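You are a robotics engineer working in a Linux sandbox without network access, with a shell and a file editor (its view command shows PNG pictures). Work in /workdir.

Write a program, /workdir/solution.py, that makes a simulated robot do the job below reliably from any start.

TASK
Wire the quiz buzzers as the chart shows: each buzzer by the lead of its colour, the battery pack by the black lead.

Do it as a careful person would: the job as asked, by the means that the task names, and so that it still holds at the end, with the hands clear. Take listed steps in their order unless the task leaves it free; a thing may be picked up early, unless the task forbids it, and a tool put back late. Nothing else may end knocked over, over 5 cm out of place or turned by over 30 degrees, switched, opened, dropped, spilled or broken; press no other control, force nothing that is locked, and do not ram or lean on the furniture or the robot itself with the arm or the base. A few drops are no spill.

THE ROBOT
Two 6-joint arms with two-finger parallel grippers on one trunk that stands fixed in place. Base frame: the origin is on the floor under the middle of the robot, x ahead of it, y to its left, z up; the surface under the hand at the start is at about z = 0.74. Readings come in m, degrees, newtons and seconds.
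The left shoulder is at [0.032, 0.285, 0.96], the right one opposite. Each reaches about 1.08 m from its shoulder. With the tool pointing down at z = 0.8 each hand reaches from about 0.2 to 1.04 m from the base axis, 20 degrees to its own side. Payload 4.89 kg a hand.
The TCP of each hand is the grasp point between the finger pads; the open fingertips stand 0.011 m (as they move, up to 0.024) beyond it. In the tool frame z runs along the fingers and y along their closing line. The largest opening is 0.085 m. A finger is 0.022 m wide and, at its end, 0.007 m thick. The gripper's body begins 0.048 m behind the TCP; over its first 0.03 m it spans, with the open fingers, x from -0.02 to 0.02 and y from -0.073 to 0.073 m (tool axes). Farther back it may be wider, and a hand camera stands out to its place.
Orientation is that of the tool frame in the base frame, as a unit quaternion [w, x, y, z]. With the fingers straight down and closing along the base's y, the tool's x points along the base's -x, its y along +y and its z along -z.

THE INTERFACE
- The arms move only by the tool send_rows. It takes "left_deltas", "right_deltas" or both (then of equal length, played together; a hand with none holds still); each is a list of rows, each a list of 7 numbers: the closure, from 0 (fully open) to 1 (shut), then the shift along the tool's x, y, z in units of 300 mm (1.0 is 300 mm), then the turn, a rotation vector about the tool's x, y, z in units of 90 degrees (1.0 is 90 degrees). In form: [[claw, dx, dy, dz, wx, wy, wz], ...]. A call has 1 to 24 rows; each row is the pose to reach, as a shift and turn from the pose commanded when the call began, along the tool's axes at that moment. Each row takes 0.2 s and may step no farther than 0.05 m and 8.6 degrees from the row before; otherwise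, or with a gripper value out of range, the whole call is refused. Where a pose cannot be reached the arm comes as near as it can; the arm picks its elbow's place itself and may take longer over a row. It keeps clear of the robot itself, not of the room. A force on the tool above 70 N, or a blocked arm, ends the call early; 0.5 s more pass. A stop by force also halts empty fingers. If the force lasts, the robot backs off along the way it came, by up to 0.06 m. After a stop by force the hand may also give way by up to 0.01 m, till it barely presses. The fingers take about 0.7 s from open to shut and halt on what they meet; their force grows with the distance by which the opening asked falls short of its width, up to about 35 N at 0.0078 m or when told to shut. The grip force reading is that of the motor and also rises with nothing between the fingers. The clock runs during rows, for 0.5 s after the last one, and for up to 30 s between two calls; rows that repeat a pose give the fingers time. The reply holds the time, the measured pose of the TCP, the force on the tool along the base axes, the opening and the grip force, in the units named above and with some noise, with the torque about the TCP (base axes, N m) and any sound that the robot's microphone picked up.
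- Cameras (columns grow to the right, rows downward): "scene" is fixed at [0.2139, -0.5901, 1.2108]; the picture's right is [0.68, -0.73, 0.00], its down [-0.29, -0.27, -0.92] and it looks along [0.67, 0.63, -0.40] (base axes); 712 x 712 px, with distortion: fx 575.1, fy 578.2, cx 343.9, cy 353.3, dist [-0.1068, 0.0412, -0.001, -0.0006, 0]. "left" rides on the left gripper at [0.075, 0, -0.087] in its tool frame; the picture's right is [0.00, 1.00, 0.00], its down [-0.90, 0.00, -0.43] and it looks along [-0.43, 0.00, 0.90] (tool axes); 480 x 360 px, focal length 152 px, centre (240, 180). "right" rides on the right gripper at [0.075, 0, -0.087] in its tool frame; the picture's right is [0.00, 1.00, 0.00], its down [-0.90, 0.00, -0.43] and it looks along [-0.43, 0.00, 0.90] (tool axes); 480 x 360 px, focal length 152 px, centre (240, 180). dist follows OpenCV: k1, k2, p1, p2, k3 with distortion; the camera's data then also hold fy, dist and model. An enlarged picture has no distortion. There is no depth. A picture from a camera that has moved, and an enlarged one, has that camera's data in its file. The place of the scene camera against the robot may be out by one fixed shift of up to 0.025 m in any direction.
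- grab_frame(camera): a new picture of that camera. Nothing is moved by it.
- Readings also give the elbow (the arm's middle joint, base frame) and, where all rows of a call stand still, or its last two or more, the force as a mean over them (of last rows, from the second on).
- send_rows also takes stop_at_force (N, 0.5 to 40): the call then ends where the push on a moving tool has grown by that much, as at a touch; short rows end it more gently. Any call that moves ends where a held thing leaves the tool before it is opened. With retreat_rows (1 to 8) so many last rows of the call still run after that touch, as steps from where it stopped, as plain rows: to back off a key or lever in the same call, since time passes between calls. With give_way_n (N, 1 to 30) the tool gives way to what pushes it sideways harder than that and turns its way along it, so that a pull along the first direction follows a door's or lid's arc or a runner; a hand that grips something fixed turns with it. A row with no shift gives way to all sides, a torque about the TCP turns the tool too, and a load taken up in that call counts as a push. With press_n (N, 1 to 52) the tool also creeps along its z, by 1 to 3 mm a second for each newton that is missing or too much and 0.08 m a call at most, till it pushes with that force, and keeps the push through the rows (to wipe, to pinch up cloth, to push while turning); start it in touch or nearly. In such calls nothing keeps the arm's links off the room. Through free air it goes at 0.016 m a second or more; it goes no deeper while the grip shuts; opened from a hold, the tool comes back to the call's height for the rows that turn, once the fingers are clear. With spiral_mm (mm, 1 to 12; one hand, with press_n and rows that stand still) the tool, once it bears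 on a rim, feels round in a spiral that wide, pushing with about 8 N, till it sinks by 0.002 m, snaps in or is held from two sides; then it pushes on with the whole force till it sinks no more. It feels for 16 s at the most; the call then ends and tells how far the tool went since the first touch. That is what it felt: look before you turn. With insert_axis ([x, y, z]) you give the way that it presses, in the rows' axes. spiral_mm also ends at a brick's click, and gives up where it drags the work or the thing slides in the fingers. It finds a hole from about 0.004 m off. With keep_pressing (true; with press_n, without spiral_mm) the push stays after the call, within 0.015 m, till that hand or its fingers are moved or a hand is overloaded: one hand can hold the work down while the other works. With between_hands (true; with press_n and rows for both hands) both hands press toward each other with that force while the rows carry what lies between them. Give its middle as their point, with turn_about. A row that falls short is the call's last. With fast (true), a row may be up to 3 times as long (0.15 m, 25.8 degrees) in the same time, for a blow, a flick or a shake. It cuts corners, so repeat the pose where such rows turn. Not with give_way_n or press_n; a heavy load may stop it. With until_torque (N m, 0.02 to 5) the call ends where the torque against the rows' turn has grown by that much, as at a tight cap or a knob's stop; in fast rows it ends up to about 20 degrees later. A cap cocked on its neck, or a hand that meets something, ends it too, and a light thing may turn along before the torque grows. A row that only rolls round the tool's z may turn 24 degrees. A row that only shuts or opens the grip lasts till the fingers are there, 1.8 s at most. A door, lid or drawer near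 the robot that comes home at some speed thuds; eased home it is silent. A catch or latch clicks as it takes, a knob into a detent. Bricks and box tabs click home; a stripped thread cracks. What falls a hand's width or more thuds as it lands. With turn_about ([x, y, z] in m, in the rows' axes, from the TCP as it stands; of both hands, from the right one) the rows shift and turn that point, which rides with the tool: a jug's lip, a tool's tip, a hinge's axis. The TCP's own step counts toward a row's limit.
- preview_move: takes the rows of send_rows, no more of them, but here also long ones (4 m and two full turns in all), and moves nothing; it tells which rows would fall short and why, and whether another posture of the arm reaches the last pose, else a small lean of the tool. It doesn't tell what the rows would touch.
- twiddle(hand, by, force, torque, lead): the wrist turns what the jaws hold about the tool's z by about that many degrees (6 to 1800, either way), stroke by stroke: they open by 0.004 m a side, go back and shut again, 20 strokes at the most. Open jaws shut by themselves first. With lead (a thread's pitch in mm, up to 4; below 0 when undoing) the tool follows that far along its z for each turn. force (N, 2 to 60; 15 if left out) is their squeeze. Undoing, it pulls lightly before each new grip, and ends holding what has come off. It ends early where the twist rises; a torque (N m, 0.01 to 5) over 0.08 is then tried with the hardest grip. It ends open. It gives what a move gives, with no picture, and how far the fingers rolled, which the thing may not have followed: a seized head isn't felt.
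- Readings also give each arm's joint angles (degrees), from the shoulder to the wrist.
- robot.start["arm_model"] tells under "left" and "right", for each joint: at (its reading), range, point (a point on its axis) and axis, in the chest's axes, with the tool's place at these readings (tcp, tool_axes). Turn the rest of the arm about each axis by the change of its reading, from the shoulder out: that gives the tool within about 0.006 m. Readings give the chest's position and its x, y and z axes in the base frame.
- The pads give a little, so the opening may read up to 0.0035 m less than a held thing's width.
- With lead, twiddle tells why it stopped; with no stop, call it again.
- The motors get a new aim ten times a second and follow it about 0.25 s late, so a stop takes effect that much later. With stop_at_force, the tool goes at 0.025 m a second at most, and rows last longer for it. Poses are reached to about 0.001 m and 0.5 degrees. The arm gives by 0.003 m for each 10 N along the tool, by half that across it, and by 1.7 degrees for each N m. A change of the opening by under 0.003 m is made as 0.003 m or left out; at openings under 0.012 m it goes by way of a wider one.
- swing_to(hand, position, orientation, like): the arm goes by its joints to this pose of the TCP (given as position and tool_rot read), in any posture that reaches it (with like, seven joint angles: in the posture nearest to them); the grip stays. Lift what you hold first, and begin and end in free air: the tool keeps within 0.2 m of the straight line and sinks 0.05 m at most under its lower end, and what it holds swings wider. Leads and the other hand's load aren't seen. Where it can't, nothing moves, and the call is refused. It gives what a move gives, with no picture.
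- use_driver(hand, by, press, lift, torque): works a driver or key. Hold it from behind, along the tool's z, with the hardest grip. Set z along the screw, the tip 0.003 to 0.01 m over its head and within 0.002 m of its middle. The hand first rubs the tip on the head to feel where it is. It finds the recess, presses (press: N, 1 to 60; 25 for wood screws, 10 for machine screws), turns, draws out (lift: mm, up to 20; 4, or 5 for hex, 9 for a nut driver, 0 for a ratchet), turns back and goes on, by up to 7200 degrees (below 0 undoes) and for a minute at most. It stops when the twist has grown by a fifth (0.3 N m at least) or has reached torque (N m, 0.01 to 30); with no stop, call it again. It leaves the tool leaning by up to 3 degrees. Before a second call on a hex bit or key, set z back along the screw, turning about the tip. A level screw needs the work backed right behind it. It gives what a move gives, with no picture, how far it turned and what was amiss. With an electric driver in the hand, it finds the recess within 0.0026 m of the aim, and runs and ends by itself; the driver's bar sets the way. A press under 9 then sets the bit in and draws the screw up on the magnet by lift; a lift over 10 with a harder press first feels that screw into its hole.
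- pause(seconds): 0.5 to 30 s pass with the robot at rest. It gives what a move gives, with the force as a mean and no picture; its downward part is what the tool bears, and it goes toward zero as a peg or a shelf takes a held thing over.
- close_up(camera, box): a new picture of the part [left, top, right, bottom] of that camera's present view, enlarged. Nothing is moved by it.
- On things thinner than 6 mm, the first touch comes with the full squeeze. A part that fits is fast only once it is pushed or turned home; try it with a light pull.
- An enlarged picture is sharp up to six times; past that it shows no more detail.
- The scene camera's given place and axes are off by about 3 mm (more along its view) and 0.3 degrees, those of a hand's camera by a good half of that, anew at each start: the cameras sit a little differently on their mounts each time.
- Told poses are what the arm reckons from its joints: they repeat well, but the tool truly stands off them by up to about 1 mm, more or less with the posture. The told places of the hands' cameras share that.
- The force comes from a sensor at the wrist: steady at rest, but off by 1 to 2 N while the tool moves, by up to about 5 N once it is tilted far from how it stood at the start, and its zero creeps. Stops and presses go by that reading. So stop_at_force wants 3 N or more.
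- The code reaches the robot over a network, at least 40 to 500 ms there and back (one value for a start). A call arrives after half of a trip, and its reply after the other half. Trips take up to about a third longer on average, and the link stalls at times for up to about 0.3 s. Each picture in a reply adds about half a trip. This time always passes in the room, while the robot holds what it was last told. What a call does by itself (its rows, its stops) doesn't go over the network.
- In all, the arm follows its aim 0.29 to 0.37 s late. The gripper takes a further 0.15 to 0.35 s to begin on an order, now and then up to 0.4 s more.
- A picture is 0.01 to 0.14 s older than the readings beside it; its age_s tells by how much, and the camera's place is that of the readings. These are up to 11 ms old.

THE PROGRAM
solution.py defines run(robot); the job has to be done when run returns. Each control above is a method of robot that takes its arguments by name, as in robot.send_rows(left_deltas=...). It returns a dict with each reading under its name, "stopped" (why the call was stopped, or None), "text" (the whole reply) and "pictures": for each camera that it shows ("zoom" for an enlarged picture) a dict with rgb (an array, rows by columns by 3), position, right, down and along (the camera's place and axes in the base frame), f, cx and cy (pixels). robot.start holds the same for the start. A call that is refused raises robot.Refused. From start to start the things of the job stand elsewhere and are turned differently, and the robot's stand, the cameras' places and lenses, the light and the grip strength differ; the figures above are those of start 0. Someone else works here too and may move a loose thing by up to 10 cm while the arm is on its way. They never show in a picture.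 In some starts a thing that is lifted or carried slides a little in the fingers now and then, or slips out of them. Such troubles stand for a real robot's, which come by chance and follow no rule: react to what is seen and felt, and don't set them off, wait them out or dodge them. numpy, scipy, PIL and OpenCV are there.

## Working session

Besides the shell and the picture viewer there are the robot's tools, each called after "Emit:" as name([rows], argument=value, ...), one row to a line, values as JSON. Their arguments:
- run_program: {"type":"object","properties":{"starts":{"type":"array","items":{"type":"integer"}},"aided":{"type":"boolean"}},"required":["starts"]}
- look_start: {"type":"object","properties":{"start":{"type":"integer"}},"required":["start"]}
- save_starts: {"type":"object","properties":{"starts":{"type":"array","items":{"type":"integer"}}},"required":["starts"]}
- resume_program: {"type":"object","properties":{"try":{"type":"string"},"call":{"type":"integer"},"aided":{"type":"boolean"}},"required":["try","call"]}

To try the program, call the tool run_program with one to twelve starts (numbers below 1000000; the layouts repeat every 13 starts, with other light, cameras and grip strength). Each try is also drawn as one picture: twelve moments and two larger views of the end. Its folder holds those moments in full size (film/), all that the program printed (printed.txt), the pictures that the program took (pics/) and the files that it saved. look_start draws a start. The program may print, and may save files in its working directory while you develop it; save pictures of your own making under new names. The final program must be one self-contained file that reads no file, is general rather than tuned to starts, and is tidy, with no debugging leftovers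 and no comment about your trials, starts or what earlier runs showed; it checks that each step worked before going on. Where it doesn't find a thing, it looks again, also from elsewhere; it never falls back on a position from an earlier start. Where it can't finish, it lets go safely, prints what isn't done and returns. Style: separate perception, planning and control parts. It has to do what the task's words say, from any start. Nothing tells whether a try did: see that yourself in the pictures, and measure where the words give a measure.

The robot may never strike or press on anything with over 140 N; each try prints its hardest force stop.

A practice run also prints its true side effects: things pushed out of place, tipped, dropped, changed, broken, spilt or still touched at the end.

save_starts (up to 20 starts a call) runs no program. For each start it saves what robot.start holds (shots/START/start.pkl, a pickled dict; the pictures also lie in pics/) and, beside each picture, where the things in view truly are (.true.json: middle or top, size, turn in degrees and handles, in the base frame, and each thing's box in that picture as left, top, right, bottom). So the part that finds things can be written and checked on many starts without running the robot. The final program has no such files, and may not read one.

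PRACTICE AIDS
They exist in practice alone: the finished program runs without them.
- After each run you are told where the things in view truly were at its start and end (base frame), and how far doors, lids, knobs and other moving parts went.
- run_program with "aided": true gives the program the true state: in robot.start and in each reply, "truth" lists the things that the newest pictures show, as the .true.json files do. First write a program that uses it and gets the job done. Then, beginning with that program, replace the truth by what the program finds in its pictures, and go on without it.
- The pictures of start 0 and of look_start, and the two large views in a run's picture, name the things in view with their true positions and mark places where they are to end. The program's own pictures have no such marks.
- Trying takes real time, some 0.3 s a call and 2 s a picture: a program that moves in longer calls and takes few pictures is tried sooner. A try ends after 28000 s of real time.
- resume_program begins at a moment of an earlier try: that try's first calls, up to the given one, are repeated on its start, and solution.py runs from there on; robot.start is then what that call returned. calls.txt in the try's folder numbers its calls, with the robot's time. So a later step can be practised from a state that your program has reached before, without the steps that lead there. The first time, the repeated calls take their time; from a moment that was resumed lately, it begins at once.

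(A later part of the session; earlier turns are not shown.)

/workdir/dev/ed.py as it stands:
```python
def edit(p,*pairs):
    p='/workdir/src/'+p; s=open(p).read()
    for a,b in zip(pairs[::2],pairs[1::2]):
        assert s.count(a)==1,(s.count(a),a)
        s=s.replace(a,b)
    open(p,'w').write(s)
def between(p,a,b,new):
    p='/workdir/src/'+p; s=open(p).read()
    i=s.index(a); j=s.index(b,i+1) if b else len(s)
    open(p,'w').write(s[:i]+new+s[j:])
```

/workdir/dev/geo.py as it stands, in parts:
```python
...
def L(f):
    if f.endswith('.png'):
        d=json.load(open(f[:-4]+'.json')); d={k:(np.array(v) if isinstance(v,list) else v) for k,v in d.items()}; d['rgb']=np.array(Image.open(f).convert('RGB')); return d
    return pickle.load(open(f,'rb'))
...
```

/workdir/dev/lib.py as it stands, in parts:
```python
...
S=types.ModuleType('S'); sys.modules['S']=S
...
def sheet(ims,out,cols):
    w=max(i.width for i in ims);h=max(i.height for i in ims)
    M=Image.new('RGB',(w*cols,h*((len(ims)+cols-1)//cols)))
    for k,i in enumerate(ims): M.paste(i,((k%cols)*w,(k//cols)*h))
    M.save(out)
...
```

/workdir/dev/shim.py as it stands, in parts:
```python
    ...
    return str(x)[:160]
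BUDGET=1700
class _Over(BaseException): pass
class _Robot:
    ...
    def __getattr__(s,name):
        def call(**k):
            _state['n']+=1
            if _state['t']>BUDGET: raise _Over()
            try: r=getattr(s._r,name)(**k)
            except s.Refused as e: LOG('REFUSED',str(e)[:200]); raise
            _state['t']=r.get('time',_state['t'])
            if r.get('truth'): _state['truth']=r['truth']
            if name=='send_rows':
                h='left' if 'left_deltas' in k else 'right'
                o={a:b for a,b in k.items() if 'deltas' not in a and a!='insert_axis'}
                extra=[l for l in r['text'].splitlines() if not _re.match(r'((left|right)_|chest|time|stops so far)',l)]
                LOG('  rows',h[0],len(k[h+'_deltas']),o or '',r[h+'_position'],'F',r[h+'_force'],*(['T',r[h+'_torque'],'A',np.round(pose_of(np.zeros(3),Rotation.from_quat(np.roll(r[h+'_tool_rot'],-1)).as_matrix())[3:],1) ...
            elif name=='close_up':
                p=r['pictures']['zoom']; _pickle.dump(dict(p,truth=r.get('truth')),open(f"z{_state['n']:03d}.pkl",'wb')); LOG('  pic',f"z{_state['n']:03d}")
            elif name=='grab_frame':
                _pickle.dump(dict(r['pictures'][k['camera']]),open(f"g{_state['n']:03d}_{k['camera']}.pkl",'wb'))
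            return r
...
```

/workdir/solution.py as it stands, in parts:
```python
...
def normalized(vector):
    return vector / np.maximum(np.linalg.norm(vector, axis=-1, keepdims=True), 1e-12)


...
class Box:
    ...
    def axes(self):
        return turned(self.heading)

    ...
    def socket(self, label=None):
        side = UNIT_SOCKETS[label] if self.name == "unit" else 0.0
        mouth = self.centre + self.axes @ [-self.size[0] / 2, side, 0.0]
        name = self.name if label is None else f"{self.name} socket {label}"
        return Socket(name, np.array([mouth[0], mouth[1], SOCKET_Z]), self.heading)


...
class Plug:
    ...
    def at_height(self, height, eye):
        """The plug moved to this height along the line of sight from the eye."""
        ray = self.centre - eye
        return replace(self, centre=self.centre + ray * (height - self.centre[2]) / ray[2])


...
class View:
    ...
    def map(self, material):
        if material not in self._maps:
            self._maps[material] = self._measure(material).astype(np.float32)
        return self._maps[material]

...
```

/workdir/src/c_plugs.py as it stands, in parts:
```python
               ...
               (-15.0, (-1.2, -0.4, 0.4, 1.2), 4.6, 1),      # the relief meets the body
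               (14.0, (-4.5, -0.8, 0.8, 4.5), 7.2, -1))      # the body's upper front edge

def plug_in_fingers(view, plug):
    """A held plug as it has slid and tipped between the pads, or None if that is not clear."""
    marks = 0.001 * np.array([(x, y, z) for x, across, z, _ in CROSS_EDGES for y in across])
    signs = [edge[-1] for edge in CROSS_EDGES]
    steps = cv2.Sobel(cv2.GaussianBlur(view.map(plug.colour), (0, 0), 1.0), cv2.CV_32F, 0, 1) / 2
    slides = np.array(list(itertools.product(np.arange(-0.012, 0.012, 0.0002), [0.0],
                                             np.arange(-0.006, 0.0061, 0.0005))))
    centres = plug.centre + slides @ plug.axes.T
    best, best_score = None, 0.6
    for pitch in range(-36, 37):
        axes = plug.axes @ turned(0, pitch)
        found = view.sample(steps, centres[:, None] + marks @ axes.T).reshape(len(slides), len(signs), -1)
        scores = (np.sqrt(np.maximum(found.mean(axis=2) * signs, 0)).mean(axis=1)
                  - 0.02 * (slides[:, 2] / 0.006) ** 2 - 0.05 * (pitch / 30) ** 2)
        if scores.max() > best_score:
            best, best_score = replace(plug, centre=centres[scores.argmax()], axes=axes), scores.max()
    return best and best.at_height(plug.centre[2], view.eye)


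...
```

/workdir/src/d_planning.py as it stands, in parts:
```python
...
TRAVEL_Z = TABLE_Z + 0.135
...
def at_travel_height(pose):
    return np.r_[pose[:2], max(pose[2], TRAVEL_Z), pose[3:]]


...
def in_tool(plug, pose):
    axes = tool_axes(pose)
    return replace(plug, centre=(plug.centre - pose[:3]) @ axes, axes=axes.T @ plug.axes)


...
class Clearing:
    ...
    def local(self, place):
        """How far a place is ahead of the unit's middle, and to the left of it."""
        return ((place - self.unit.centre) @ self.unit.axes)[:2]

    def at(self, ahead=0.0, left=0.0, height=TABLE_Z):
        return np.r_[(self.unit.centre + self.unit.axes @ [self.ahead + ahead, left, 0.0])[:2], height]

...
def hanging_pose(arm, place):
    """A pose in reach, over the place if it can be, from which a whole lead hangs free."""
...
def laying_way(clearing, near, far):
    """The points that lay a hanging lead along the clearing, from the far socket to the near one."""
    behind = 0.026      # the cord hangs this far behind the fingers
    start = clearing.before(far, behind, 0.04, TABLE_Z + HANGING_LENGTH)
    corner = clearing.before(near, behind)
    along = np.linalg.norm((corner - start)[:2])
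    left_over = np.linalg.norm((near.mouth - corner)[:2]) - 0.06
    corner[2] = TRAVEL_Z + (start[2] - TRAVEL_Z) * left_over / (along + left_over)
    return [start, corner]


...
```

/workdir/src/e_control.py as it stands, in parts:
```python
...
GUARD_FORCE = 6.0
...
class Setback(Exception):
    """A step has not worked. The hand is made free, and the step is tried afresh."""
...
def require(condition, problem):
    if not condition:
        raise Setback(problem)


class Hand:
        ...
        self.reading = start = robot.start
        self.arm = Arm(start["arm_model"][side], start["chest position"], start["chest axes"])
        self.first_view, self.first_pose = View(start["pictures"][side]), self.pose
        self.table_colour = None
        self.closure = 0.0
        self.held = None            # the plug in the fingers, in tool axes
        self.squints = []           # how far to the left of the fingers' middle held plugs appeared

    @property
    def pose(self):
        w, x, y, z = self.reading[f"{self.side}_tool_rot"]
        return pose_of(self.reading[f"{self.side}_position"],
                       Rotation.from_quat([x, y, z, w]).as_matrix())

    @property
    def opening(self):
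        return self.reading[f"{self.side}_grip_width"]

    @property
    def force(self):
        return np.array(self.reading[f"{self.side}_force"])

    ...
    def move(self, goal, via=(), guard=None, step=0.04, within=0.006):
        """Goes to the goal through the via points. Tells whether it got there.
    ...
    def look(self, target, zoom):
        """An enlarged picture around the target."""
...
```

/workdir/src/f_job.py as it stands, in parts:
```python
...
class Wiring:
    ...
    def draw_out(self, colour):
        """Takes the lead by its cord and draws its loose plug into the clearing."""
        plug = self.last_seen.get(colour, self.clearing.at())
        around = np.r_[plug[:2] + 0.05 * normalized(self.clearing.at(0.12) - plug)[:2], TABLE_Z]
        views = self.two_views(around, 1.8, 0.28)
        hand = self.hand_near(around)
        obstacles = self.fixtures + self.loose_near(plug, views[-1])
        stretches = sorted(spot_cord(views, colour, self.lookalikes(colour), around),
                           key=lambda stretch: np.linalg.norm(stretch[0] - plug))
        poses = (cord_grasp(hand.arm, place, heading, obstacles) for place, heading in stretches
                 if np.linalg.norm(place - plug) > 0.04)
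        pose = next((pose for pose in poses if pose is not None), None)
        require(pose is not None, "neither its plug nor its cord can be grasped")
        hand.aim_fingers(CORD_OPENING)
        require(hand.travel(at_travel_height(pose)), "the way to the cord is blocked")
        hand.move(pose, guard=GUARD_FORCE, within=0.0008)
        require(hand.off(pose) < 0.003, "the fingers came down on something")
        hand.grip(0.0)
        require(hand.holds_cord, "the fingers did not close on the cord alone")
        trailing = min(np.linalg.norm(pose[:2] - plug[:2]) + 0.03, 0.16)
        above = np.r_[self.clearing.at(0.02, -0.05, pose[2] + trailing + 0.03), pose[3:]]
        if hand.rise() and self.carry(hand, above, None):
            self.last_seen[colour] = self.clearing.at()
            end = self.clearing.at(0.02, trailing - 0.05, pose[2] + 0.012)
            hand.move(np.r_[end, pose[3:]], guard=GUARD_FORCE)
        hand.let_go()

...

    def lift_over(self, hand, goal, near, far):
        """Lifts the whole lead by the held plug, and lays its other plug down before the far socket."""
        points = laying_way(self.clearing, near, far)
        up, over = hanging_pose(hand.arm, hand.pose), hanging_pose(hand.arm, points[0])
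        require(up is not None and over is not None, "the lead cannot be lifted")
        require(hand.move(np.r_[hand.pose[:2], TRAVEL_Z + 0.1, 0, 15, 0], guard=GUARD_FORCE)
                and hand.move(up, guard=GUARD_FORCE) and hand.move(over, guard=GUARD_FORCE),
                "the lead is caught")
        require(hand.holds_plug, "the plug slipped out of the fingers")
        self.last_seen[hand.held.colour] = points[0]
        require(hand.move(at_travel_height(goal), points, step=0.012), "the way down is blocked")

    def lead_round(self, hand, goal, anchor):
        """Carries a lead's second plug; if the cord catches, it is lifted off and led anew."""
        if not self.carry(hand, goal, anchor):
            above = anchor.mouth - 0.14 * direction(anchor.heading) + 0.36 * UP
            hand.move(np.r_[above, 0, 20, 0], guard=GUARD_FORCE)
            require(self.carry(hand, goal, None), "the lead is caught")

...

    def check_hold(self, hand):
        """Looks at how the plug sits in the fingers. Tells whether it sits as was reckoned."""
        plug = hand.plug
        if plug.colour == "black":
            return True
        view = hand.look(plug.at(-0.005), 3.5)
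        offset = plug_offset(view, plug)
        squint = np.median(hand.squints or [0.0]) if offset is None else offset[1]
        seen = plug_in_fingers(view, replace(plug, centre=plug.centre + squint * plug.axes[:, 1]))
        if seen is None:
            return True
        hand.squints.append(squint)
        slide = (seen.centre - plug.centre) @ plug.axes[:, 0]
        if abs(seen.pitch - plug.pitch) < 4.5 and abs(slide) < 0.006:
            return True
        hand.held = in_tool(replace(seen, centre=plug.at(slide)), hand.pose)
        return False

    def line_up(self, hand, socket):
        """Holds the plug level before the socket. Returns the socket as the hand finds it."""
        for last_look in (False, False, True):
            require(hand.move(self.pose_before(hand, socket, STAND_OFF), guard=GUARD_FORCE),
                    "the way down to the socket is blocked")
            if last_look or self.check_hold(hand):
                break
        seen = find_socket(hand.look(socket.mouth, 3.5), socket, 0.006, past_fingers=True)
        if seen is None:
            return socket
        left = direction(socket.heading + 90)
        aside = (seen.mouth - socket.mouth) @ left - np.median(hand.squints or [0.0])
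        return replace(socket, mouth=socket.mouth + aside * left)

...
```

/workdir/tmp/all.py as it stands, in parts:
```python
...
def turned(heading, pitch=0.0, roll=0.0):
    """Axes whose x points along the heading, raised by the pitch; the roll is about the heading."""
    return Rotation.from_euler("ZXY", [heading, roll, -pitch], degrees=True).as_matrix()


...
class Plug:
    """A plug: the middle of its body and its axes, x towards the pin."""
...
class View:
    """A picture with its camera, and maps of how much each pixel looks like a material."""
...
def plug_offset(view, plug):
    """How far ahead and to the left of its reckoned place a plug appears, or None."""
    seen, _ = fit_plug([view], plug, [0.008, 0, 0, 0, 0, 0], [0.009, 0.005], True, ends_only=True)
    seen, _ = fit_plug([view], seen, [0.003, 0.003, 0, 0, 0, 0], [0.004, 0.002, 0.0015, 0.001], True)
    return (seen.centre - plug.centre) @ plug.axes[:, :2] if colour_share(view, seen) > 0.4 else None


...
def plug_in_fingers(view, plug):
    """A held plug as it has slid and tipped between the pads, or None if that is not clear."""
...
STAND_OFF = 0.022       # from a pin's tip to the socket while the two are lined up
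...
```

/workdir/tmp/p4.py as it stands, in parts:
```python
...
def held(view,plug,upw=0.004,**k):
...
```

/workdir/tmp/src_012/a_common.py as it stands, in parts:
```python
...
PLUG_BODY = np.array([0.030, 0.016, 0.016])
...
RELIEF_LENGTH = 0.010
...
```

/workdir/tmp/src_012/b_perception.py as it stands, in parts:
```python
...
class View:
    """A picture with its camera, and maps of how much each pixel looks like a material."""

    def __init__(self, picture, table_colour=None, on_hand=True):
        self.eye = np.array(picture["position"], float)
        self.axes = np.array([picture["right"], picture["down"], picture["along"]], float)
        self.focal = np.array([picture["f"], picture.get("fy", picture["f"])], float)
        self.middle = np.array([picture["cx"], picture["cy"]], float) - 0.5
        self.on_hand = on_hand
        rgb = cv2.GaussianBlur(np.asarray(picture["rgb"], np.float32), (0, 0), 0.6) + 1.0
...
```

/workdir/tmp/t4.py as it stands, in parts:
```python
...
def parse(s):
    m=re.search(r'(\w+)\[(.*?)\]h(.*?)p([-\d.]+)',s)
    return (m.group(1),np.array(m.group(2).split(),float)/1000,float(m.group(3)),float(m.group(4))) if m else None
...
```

```bash
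cd /workdir && dev/lg 013_start3 217 282 150 | grep -v 'loose_plugs\|colour_share\|choose_grasp\|measure_plug' | grep -v ' w 0.085' | sed 's/F \[/[/' | cut -c1-130; python3 - <<'E'
import sys,glob; sys.path.insert(0,'/workdir/dev')
from lib import *
ims=[]
fs=[f for f in sorted(glob.glob('runs/013_start3/z*.pkl')) if 217<=int(f[-7:-4])<=275]
for f in fs:
    p=L(f)
    if p['f']<300: im=Image.fromarray(p['rgb']).rotate(180); ImageDraw.Draw(im).text((3,3),f[-7:-4],fill=(255,0,255)); ims.append(im)
sheet(ims[:6],'tmp/a.png',3)
E
```

```text
[217] SETBACK forced
[217] DRAW_OUT (black)
[218]  l 6  [0.8453, 0.2664, 0.9376] [0.0, 0.8, -0.2] w 0.0848 left joints allow a turn about the tools z of: [170.0, -170.0]
[220]  l 5  [0.845, 0.347, 0.9374] [-0.4, 0.4, 0.1] w 0.0848 left joints allow a turn about the tools z of: [170.0, -180.0]
[222]  l 5  [0.9119, 0.3247, 0.875] [-1.0, 0.5, 0.7] w 0.0175 left joints allow a turn about the tools z of: [150.0, -190.0]
[223]  l 7 g6 [0.9124, 0.3253, 0.765] [0.1, 0.8, 1.5] w 0.0175 left joints allow a turn about the tools z of: [150.0, -190.0]
[224]  l 3  [0.9124, 0.3253, 0.7652] [-0.7, 0.5, 0.4] w 0.0032 left joints allow a turn about the tools z of: [150.0, -190.0]
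[225]  l 8 g9 [0.9124, 0.3256, 0.8743] [-0.3, -0.1, -1.2] w 0.0032 left joints allow a turn about the tools z of: [150.0, -190.0]
[226]  l 20 g6 [0.6395, 0.003, 0.936] [0.0, 1.2, -0.3] w 0.0025 left joints allow a turn about the tools z of: [180.0, -160.0]
[227]  l 11 g6 [0.6396, 0.1429, 0.7772] [-0.4, 0.2, 0.8] w 0.0015 left joints allow a turn about the tools z of: [170.0, -170.0]
[228]  l 3  [0.6396, 0.143, 0.7767] [-0.3, 0.9, 0.8] w 0.0255 left joints allow a turn about the tools z of: [170.0, -170.0]
[229]  l 7 g9 [0.6398, 0.1431, 0.8752] [0.0, 0.3, -0.1] w 0.0255 left joints allow a turn about the tools z of: [170.0, -170.0]
[229] CONNECT (black, 1)
[235] TAKE (left, black[694.4 128.8 748. ]h2.6p0.0, G[686.9 128.4 768. ][ 3. 10.  0.]w34)
[236]  l 5  [0.6675, 0.1277, 0.8754] [0.2, 1.1, -0.6] w 0.0335 left joints allow a turn about the tools z of: [190.0, -150.0]
[237]  l 5 g6 [0.6815, 0.1283, 0.8025] [0.0, 0.6, 0.3] w 0.0335 left joints allow a turn about the tools z of: [190.0, -150.0]
[239]  l 4 g6 [0.6868, 0.1283, 0.7682] [-0.4, 0.6, 0.2] w 0.0335 left joints allow a turn about the tools z of: [190.0, -150.0]
[240]  l 3  [0.6868, 0.1282, 0.7683] [-0.3, 0.3, 0.5] w 0.016 left joints allow a turn about the tools z of: [190.0, -150.0]
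[241]  l 8 g9 [0.6779, 0.1273, 0.8747] [0.0, 1.3, -1.3] w 0.016 left joints allow a turn about the tools z of: [190.0, -150.0]
[242]  l 7 g6 [0.6779, 0.1272, 0.9753] [0.0, 0.8, -1.6] w 0.016 left joints allow a turn about the tools z of: [190.0, -160.0]
[243]  l 19 g6 [0.6775, 0.1278, 1.2132] [0.6, 1.5, -1.3] w 0.016 left joints allow a turn about the tools z of: [190.0, -160.0] | 
[243] SETBACK the lead is caught
[243] LAY_DOWN (unit socket DC[867.2 144.  780. ])
[243] resting_pose -> [ 0.723   0.1144  0.769  -0.1541 10.      0.    ] 
[244]  l 16 g6 [0.7226, 0.1137, 0.874] [-0.1, 1.3, -0.4] w 0.016 left joints allow a turn about the tools z of: [190.0, -160.0]
[245]  l 7 g6 [0.724, 0.1146, 0.7692] [-0.1, 1.3, -0.1] w 0.016 left joints allow a turn about the tools z of: [190.0, -160.0]
[246]  l 3  [0.724, 0.1146, 0.7693] [0.0, 1.0, 0.1] w 0.0255 left joints allow a turn about the tools z of: [190.0, -160.0]
[247]  l 8 g9 [0.715, 0.1149, 0.8747] [0.1, 1.1, -0.5] w 0.0255 left joints allow a turn about the tools z of: [190.0, -160.0]
[247] CONNECT (black, 2)
[248]  l 8  [0.8361, 0.0495, 1.0248] [0.2, 1.1, 0.0] w 0.0848 left joints allow a turn about the tools z of: [190.0, -150.0]
[250]  l 6  [0.769, 0.0762, 0.8871] [0.1, 0.5, 0.2] w 0.0848 left joints allow a turn about the tools z of: [190.0, -150.0]
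[252]  l 4  [0.7701, 0.1561, 0.8875] [-0.1, -0.1, -0.3] w 0.0848 left joints allow a turn about the tools z of: [180.0, -160.0]
[253] TAKE (left, black[718.5 115.7 748. ]h-0.1p-0.0, G[710.9 115.7 768. ][-0. 10.  0.]w34)
[254]  l 5  [0.6913, 0.116, 0.875] [0.4, 0.8, -0.2] w 0.034 left joints allow a turn about the tools z of: [190.0, -160.0]
[255]  l 5 g6 [0.7049, 0.1154, 0.8024] [0.0, 0.4, -0.1] w 0.034 left joints allow a turn about the tools z of: [190.0, -160.0]
[257]  l 4 g6 [0.711, 0.1155, 0.7681] [0.0, 0.9, 0.3] w 0.034 left joints allow a turn about the tools z of: [190.0, -160.0]
[258]  l 3 g6 [0.7109, 0.1154, 0.7682] [0.4, 0.8, 0.3] w 0.034 left joints allow a turn about the tools z of: [190.0, -160.0]
[259]  l 3  [0.711, 0.1154, 0.7681] [0.1, 1.0, -0.2] w 0.016 left joints allow a turn about the tools z of: [190.0, -160.0]
[260]  l 8 g9 [0.702, 0.1159, 0.8746] [0.0, 1.1, -1.6] w 0.016 left joints allow a turn about the tools z of: [190.0, -160.0]
[261]  l 7 g6 [0.7016, 0.1155, 0.9748] [0.0, 0.8, -1.5] w 0.016 left joints allow a turn about the tools z of: [190.0, -160.0]
[262]  l 19 g6 [0.7009, 0.1167, 1.2016] [0.8, 1.2, -1.6] w 0.016 left joints allow a turn about the tools z of: [190.0, -160.0] | 
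[262] SETBACK the lead is caught
[262] LAY_DOWN (unit socket DC[867.2 144.  780. ])
[262] resting_pose -> [ 0.723   0.1144  0.769  -0.1541 10.      0.    ] 
[263]  l 16 g6 [0.7216, 0.1144, 0.8749] [0.4, 0.0, -0.6] w 0.016 left joints allow a turn about the tools z of: [190.0, -160.0]
[264]  l 7 g6 [0.723, 0.1141, 0.7687] [-0.1, 0.7, -0.3] w 0.016 left joints allow a turn about the tools z of: [190.0, -160.0]
[265]  l 3  [0.723, 0.1141, 0.7688] [0.3, 0.5, -0.3] w 0.0255 left joints allow a turn about the tools z of: [190.0, -160.0]
[266]  l 8 g9 [0.7142, 0.1139, 0.8751] [0.4, 0.4, -0.8] w 0.0255 left joints allow a turn about the tools z of: [190.0, -160.0]
[266] CONNECT (black, 3)
[272] TAKE (left, black[725.2 113.6 748. ]h-0.6p-0.0, G[717.7 113.7 768. ][-1. 10.  0.]w34)
[273]  l 5  [0.6983, 0.1136, 0.8754] [0.5, 0.6, -0.3] w 0.0345 left joints allow a turn about the tools z of: [190.0, -160.0]
[274]  l 5 g6 [0.7118, 0.1135, 0.8022] [0.2, 0.4, -0.2] w 0.0345 left joints allow a turn about the tools z of: [190.0, -160.0]
[276]  l 4 g6 [0.7174, 0.1143, 0.768] [0.0, 0.7, -0.1] w 0.0345 left joints allow a turn about the tools z of: [190.0, -160.0]
[277]  l 3  [0.7175, 0.1142, 0.768] [-0.1, 0.6, 0.0] w 0.016 left joints allow a turn about the tools z of: [190.0, -160.0]
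[278]  l 8 g9 [0.7082, 0.1144, 0.8748] [-0.4, 0.9, -1.4] w 0.016 left joints allow a turn about the tools z of: [190.0, -160.0]
[279]  l 7 g6 [0.7079, 0.1139, 0.9754] [-0.1, 0.8, -1.7] w 0.016 left joints allow a turn about the tools z of: [190.0, -160.0]
[280]  l 19 g6 [0.7078, 0.113, 1.3951] [0.8, 1.6, -3.1] w 0.016 left joints allow a turn about the tools z of: [180.0, -160.0]
[281]  l 17 g6 [0.6464, 0.4763, 1.3941] [1.3, 1.2, -2.5] w 0.016 left joints allow a turn about the tools z of: [150.0, -190.0]
[282]  l 24  [0.6475, 0.3746, 1.1895] [0.9, 1.9, -1.4] w 0.016 left joints allow a turn about the tools z of: [160.0, -180.0]
```

View /workdir/tmp/a.png

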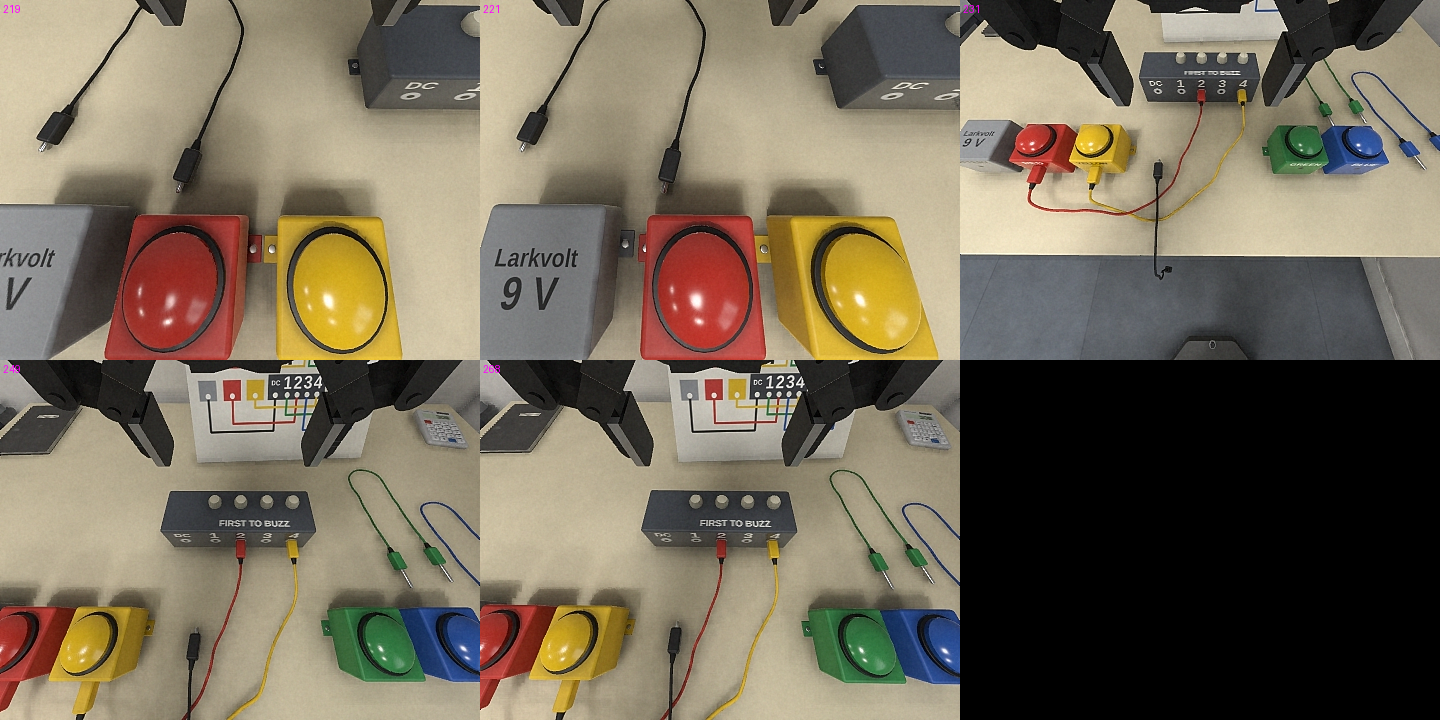

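```bash
cd /workdir && sed -i "s/if not _re.match(r'((left|right)_|chest|time|stops so far)',l)\]/if not _re.match(r'((left|right)_|chest|time|stops so far|(left|right) joints allow)',l)]/" dev/shim.py && grep -c 'joints allow' dev/shim.py && cat > tmp/p6.py <<'E'
import sys,re,glob; sys.path.insert(0,'/workdir/dev')
from lib import *
import pickle
data=[]
for D in sorted(glob.glob('runs/013_*')):
    lines=open(f'{D}/log.txt').read().splitlines(); sock=None
    for k,l in enumerate(lines):
        if not l.startswith('['): continue
        n=int(l[1:].split()[0])
        m=re.search(r'TAKE \((\w+), (\w+)\[',l)
        if m: side,col=m[1],m[2]
        m=re.search(r'PLUG_IN .*\[([-\d. ]+)\]',l)
        if m: sock=np.array(m[1].split(),float)/1000
        if 'plug_in_fingers' in l:
            p=L(f'{D}/z{n:03d}.pkl'); c=sock-[STAND_OFF+0.045,0,0]
            t=min([t for t in p['truth'] if t['name']==col+' plug'],key=lambda t:np.linalg.norm(np.array(t['centre'])-c))
            g=sorted(glob.glob(f'{D}/g*_{side}.pkl'))[0]; v=View(p,View(L(g)).table_colour); pl=Plug(col,c,turned(0))
            off=plug_offset(v,pl)
            if off is not None: pl.centre=c+[0,off[1],0]
            data.append((v,pl,t['tilt']-90,t,f'{D[-7:]}:{n}'))
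E0=S.CROSS_EDGES
for front,cord in ((14.0,-25.0),(14.4,-25.0),(14.0,-25.3),(14.3,-25.2)):
    S.CROSS_EDGES=((cord,)+E0[0][1:],E0[1],E0[2],(front,)+E0[3][1:])
    r=[plug_in_fingers(v,pl) for v,pl,*_ in data]
    e=np.array([s.pitch-d[2] for s,d in zip(r,data) if s]); x=np.array([(s.centre[0]-d[1].centre[0])*1000 for s,d in zip(r,data) if s])
    print(front,cord,len(e),len(data),'median',np.median(e),'mean %.2f sd %.2f'%(e.mean(),e.std()),np.sort(np.round(e))[[0,1,2,-3,-2,-1]],'slide',np.sort(np.round(x))[[0,1,2,len(x)//2,-3,-2,-1]])
E
python3 tmp/p6.py
```

```text
1
14.0 -25.0 49 50 median 1.0 mean 1.35 sd 1.72 [-1.  0.  0.  2.  2. 12.] slide [-5. -5. -4. -0.  6.  9. 10.]
14.4 -25.0 49 50 median 1.0 mean 0.88 sd 0.85 [-1. -1.  0.  2.  2.  2.] slide [-6. -5. -5. -0.  6.  9.  9.]
14.0 -25.3 49 50 median 1.0 mean 1.06 sd 2.57 [-2. -2. -1.  2. 12. 13.] slide [-6. -5. -5. -0.  7.  9. 10.]
14.3 -25.2 49 50 median 1.0 mean 1.12 sd 2.30 [-1. -1. -1.  2. 11. 12.] slide [-6. -5. -5. -0.  7.  9.  9.]
```

```bash
cd /workdir && sed -i 's/for front,cord in .*/for front,cord in ((14.4,-25.0),(14.7,-25.0),(15.0,-25.0),(14.7,-24.8)):/' tmp/p6.py && python3 tmp/p6.py
```

```text
14.4 -25.0 49 50 median 1.0 mean 0.88 sd 0.85 [-1. -1.  0.  2.  2.  2.] slide [-6. -5. -5. -0.  6.  9.  9.]
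14.7 -25.0 49 50 median 1.0 mean 0.61 sd 0.88 [-1. -1. -1.  2.  2.  2.] slide [-6. -5. -5. -0.  6.  9.  9.]
15.0 -25.0 49 50 median 0.0 mean 0.27 sd 0.85 [-2. -1. -1.  2.  2.  2.] slide [-6. -5. -5.  0.  6.  8.  8.]
14.7 -24.8 49 50 median 1.0 mean 0.88 sd 0.82 [-1.  0.  0.  2.  2.  2.] slide [-6. -5. -5. -0.  6.  9.  9.]
```

```bash
cd /workdir && python3 - <<'E'
import sys; sys.path.insert(0,'dev')
from ed import *
edit('c_plugs.py',"(14.0, (-4.5, -0.8, 0.8, 4.5), 7.2, -1))","(14.9, (-4.5, -0.8, 0.8, 4.5), 7.2, -1))",
"""    return best and best.at_height(plug.centre[2], view.eye)
""","""    if best is None:
        return None
    sight = normalized(best.centre - view.eye)      # along it, the reckoned place is the better guess
    return replace(best, centre=best.centre + sight * ((plug.centre - best.centre) @ sight))
""")
edit('d_planning.py',"behind = 0.026 ","behind = 0.032 ")
between('f_job.py','    def check_hold(self','    def line_up(self','''    def check_hold(self, hand):
        """Looks at how the plug sits in the fingers. Tells whether it sits as was reckoned."""
        plug = hand.plug
        if plug.colour == "black":
            return True
        view = hand.look(plug.at(-0.005), 3.5)
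        offset = plug_offset(view, plug)
        if offset is not None:
            hand.squints.append(offset[1])
        aside = (hand.squint if offset is None else offset[1]) * plug.axes[:, 1]
        seen = plug_in_fingers(view, replace(plug, centre=plug.centre + aside))
        if seen is None:
            return True
        seen = replace(seen, centre=seen.centre - aside)
        if abs(seen.pitch - plug.pitch) < 2.5 and np.linalg.norm(seen.centre - plug.centre) < 0.004:
            return True
        hand.held = in_tool(seen, hand.pose)
        return False

''')
edit('f_job.py',"@ left - np.median(hand.squints or [0.0])","@ left - hand.squint",
"self.clearing.at(0.02, -0.05, pose[2] + trailing + 0.03)","self.clearing.at(0.12, -0.07, pose[2] + trailing + 0.03)",
"self.last_seen[colour] = self.clearing.at()\n","self.last_seen[colour] = self.clearing.at(0.12)\n",
"self.clearing.at(0.02, trailing - 0.05, pose[2] + 0.012)","self.clearing.at(0.12, trailing - 0.07, pose[2] + 0.012)")
between('f_job.py','    def lift_over(self','    def lead_round(self','''    def lift(self, hand):
        """Raises the held plug till its whole lead hangs. One that catches is drawn from the front."""
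        start = np.r_[hand.pose[:2], TRAVEL_Z + 0.1, 0, 15, 0]
        for _ in range(2):
            hand.move(start, guard=GUARD_FORCE)
            up = hanging_pose(hand.arm, hand.pose)
            require(up is not None, "the lead cannot be lifted")
            lifted = hand.holds_plug and hand.move(up, guard=GUARD_FORCE)
            require(hand.holds_plug, "the plug slipped out of the fingers")
            if lifted:
                return
            left = self.clearing.local(hand.pose[:3])[1]
            start[:3] = self.clearing.at(-0.13, left, max(hand.pose[2] - 0.08, start[2]))
        raise Setback("the lead is caught")

    def lift_over(self, hand, goal, near, far):
        """Lifts the whole lead by the held plug, and lays its other plug down before the far socket."""
        points = laying_way(self.clearing, near, far)
        over = hanging_pose(hand.arm, points[0])
        require(over is not None, "the lead cannot be laid out")
        self.lift(hand)
        require(hand.move(over, guard=GUARD_FORCE), "the lead is caught")
        require(hand.holds_plug, "the plug slipped out of the fingers")
        self.last_seen[hand.held.colour] = points[0]
        require(hand.move(at_travel_height(goal), points, step=0.012), "the way down is blocked")

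''')
edit('e_control.py','''    @property
    def holds_plug(self):''','''    @property
    def squint(self):
        return np.median(self.squints or [0.0])

    @property
    def holds_plug(self):''')
E
dev/build.sh final; python3 - <<'E'
import ast,re,collections
s=open('/workdir/solution.py').read(); t=ast.parse(s)
names=[n.name for n in ast.walk(t) if isinstance(n,(ast.FunctionDef,ast.ClassDef))]+[x.id for n in t.body if isinstance(n,ast.Assign) for x in n.targets if isinstance(x,ast.Name)]
print([n for n in set(names) if len(re.findall(r'\b'+n+r'\b',s))<2])
print([i+1 for i,l in enumerate(s.splitlines()) if len(l)>110], max(map(len,s.splitlines())))
E
grep -n 'on_hand\|\.tail\b\|RELIEF\|at_height\|\.tip\b' solution.py | cut -c1-140; python3 -m pyflakes solution.py 2>&1 | head
```

```text
1790 solution.py
['run', 'tail']
[] 108
36:RELIEF_LENGTH = 0.010
136:        return self.at(-PLUG_BODY[0] / 2 - RELIEF_LENGTH)
148:    def at_height(self, height, eye):
169:    def __init__(self, picture, table_colour=None, on_hand=True):
174:        self.on_hand = on_hand
178:            rows = self.middle[1] + FINGER_LINE * self.focal[1] if on_hand else self.shape[0]
195:        if self.on_hand and not past_fingers:
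630:        plug = plug.at_height(PLUG_REST_Z, np.mean([view.eye for view in views], axis=0))
1309:        return (self.hand.plug.tip - self.socket.mouth) @ self.inward
1334:        self.ease_to(shifted(upright, hand.plug.tip - in_room(hand.held, upright).tip))
1545:        if plug.centre[2] > SOCKET_Z - 0.008 and any(box.distance(plug.tip) < 0.002
python3.13: No module named pyflakes
```

```bash
cd /workdir && python3 - <<'E'
import sys; sys.path.insert(0,'dev')
from ed import *
edit('a_common.py',"RELIEF_LENGTH = 0.010\n","",'''    @property
    def tail(self):
        return self.at(-PLUG_BODY[0] / 2 - RELIEF_LENGTH)

''','')
edit('b_perception.py',"table_colour=None, on_hand=True):","table_colour=None):","        self.on_hand = on_hand\n","",
" * self.focal[1] if on_hand else self.shape[0]"," * self.focal[1]","if self.on_hand and not past_fingers:","if not past_fingers:",
'"""A picture with its camera, and maps','"""A hand camera\'s picture, and maps')
E
sed -i 's/^BUDGET=1700/BUDGET=2400/' dev/shim.py; dev/build.sh
```

```text
1849 solution.py
```

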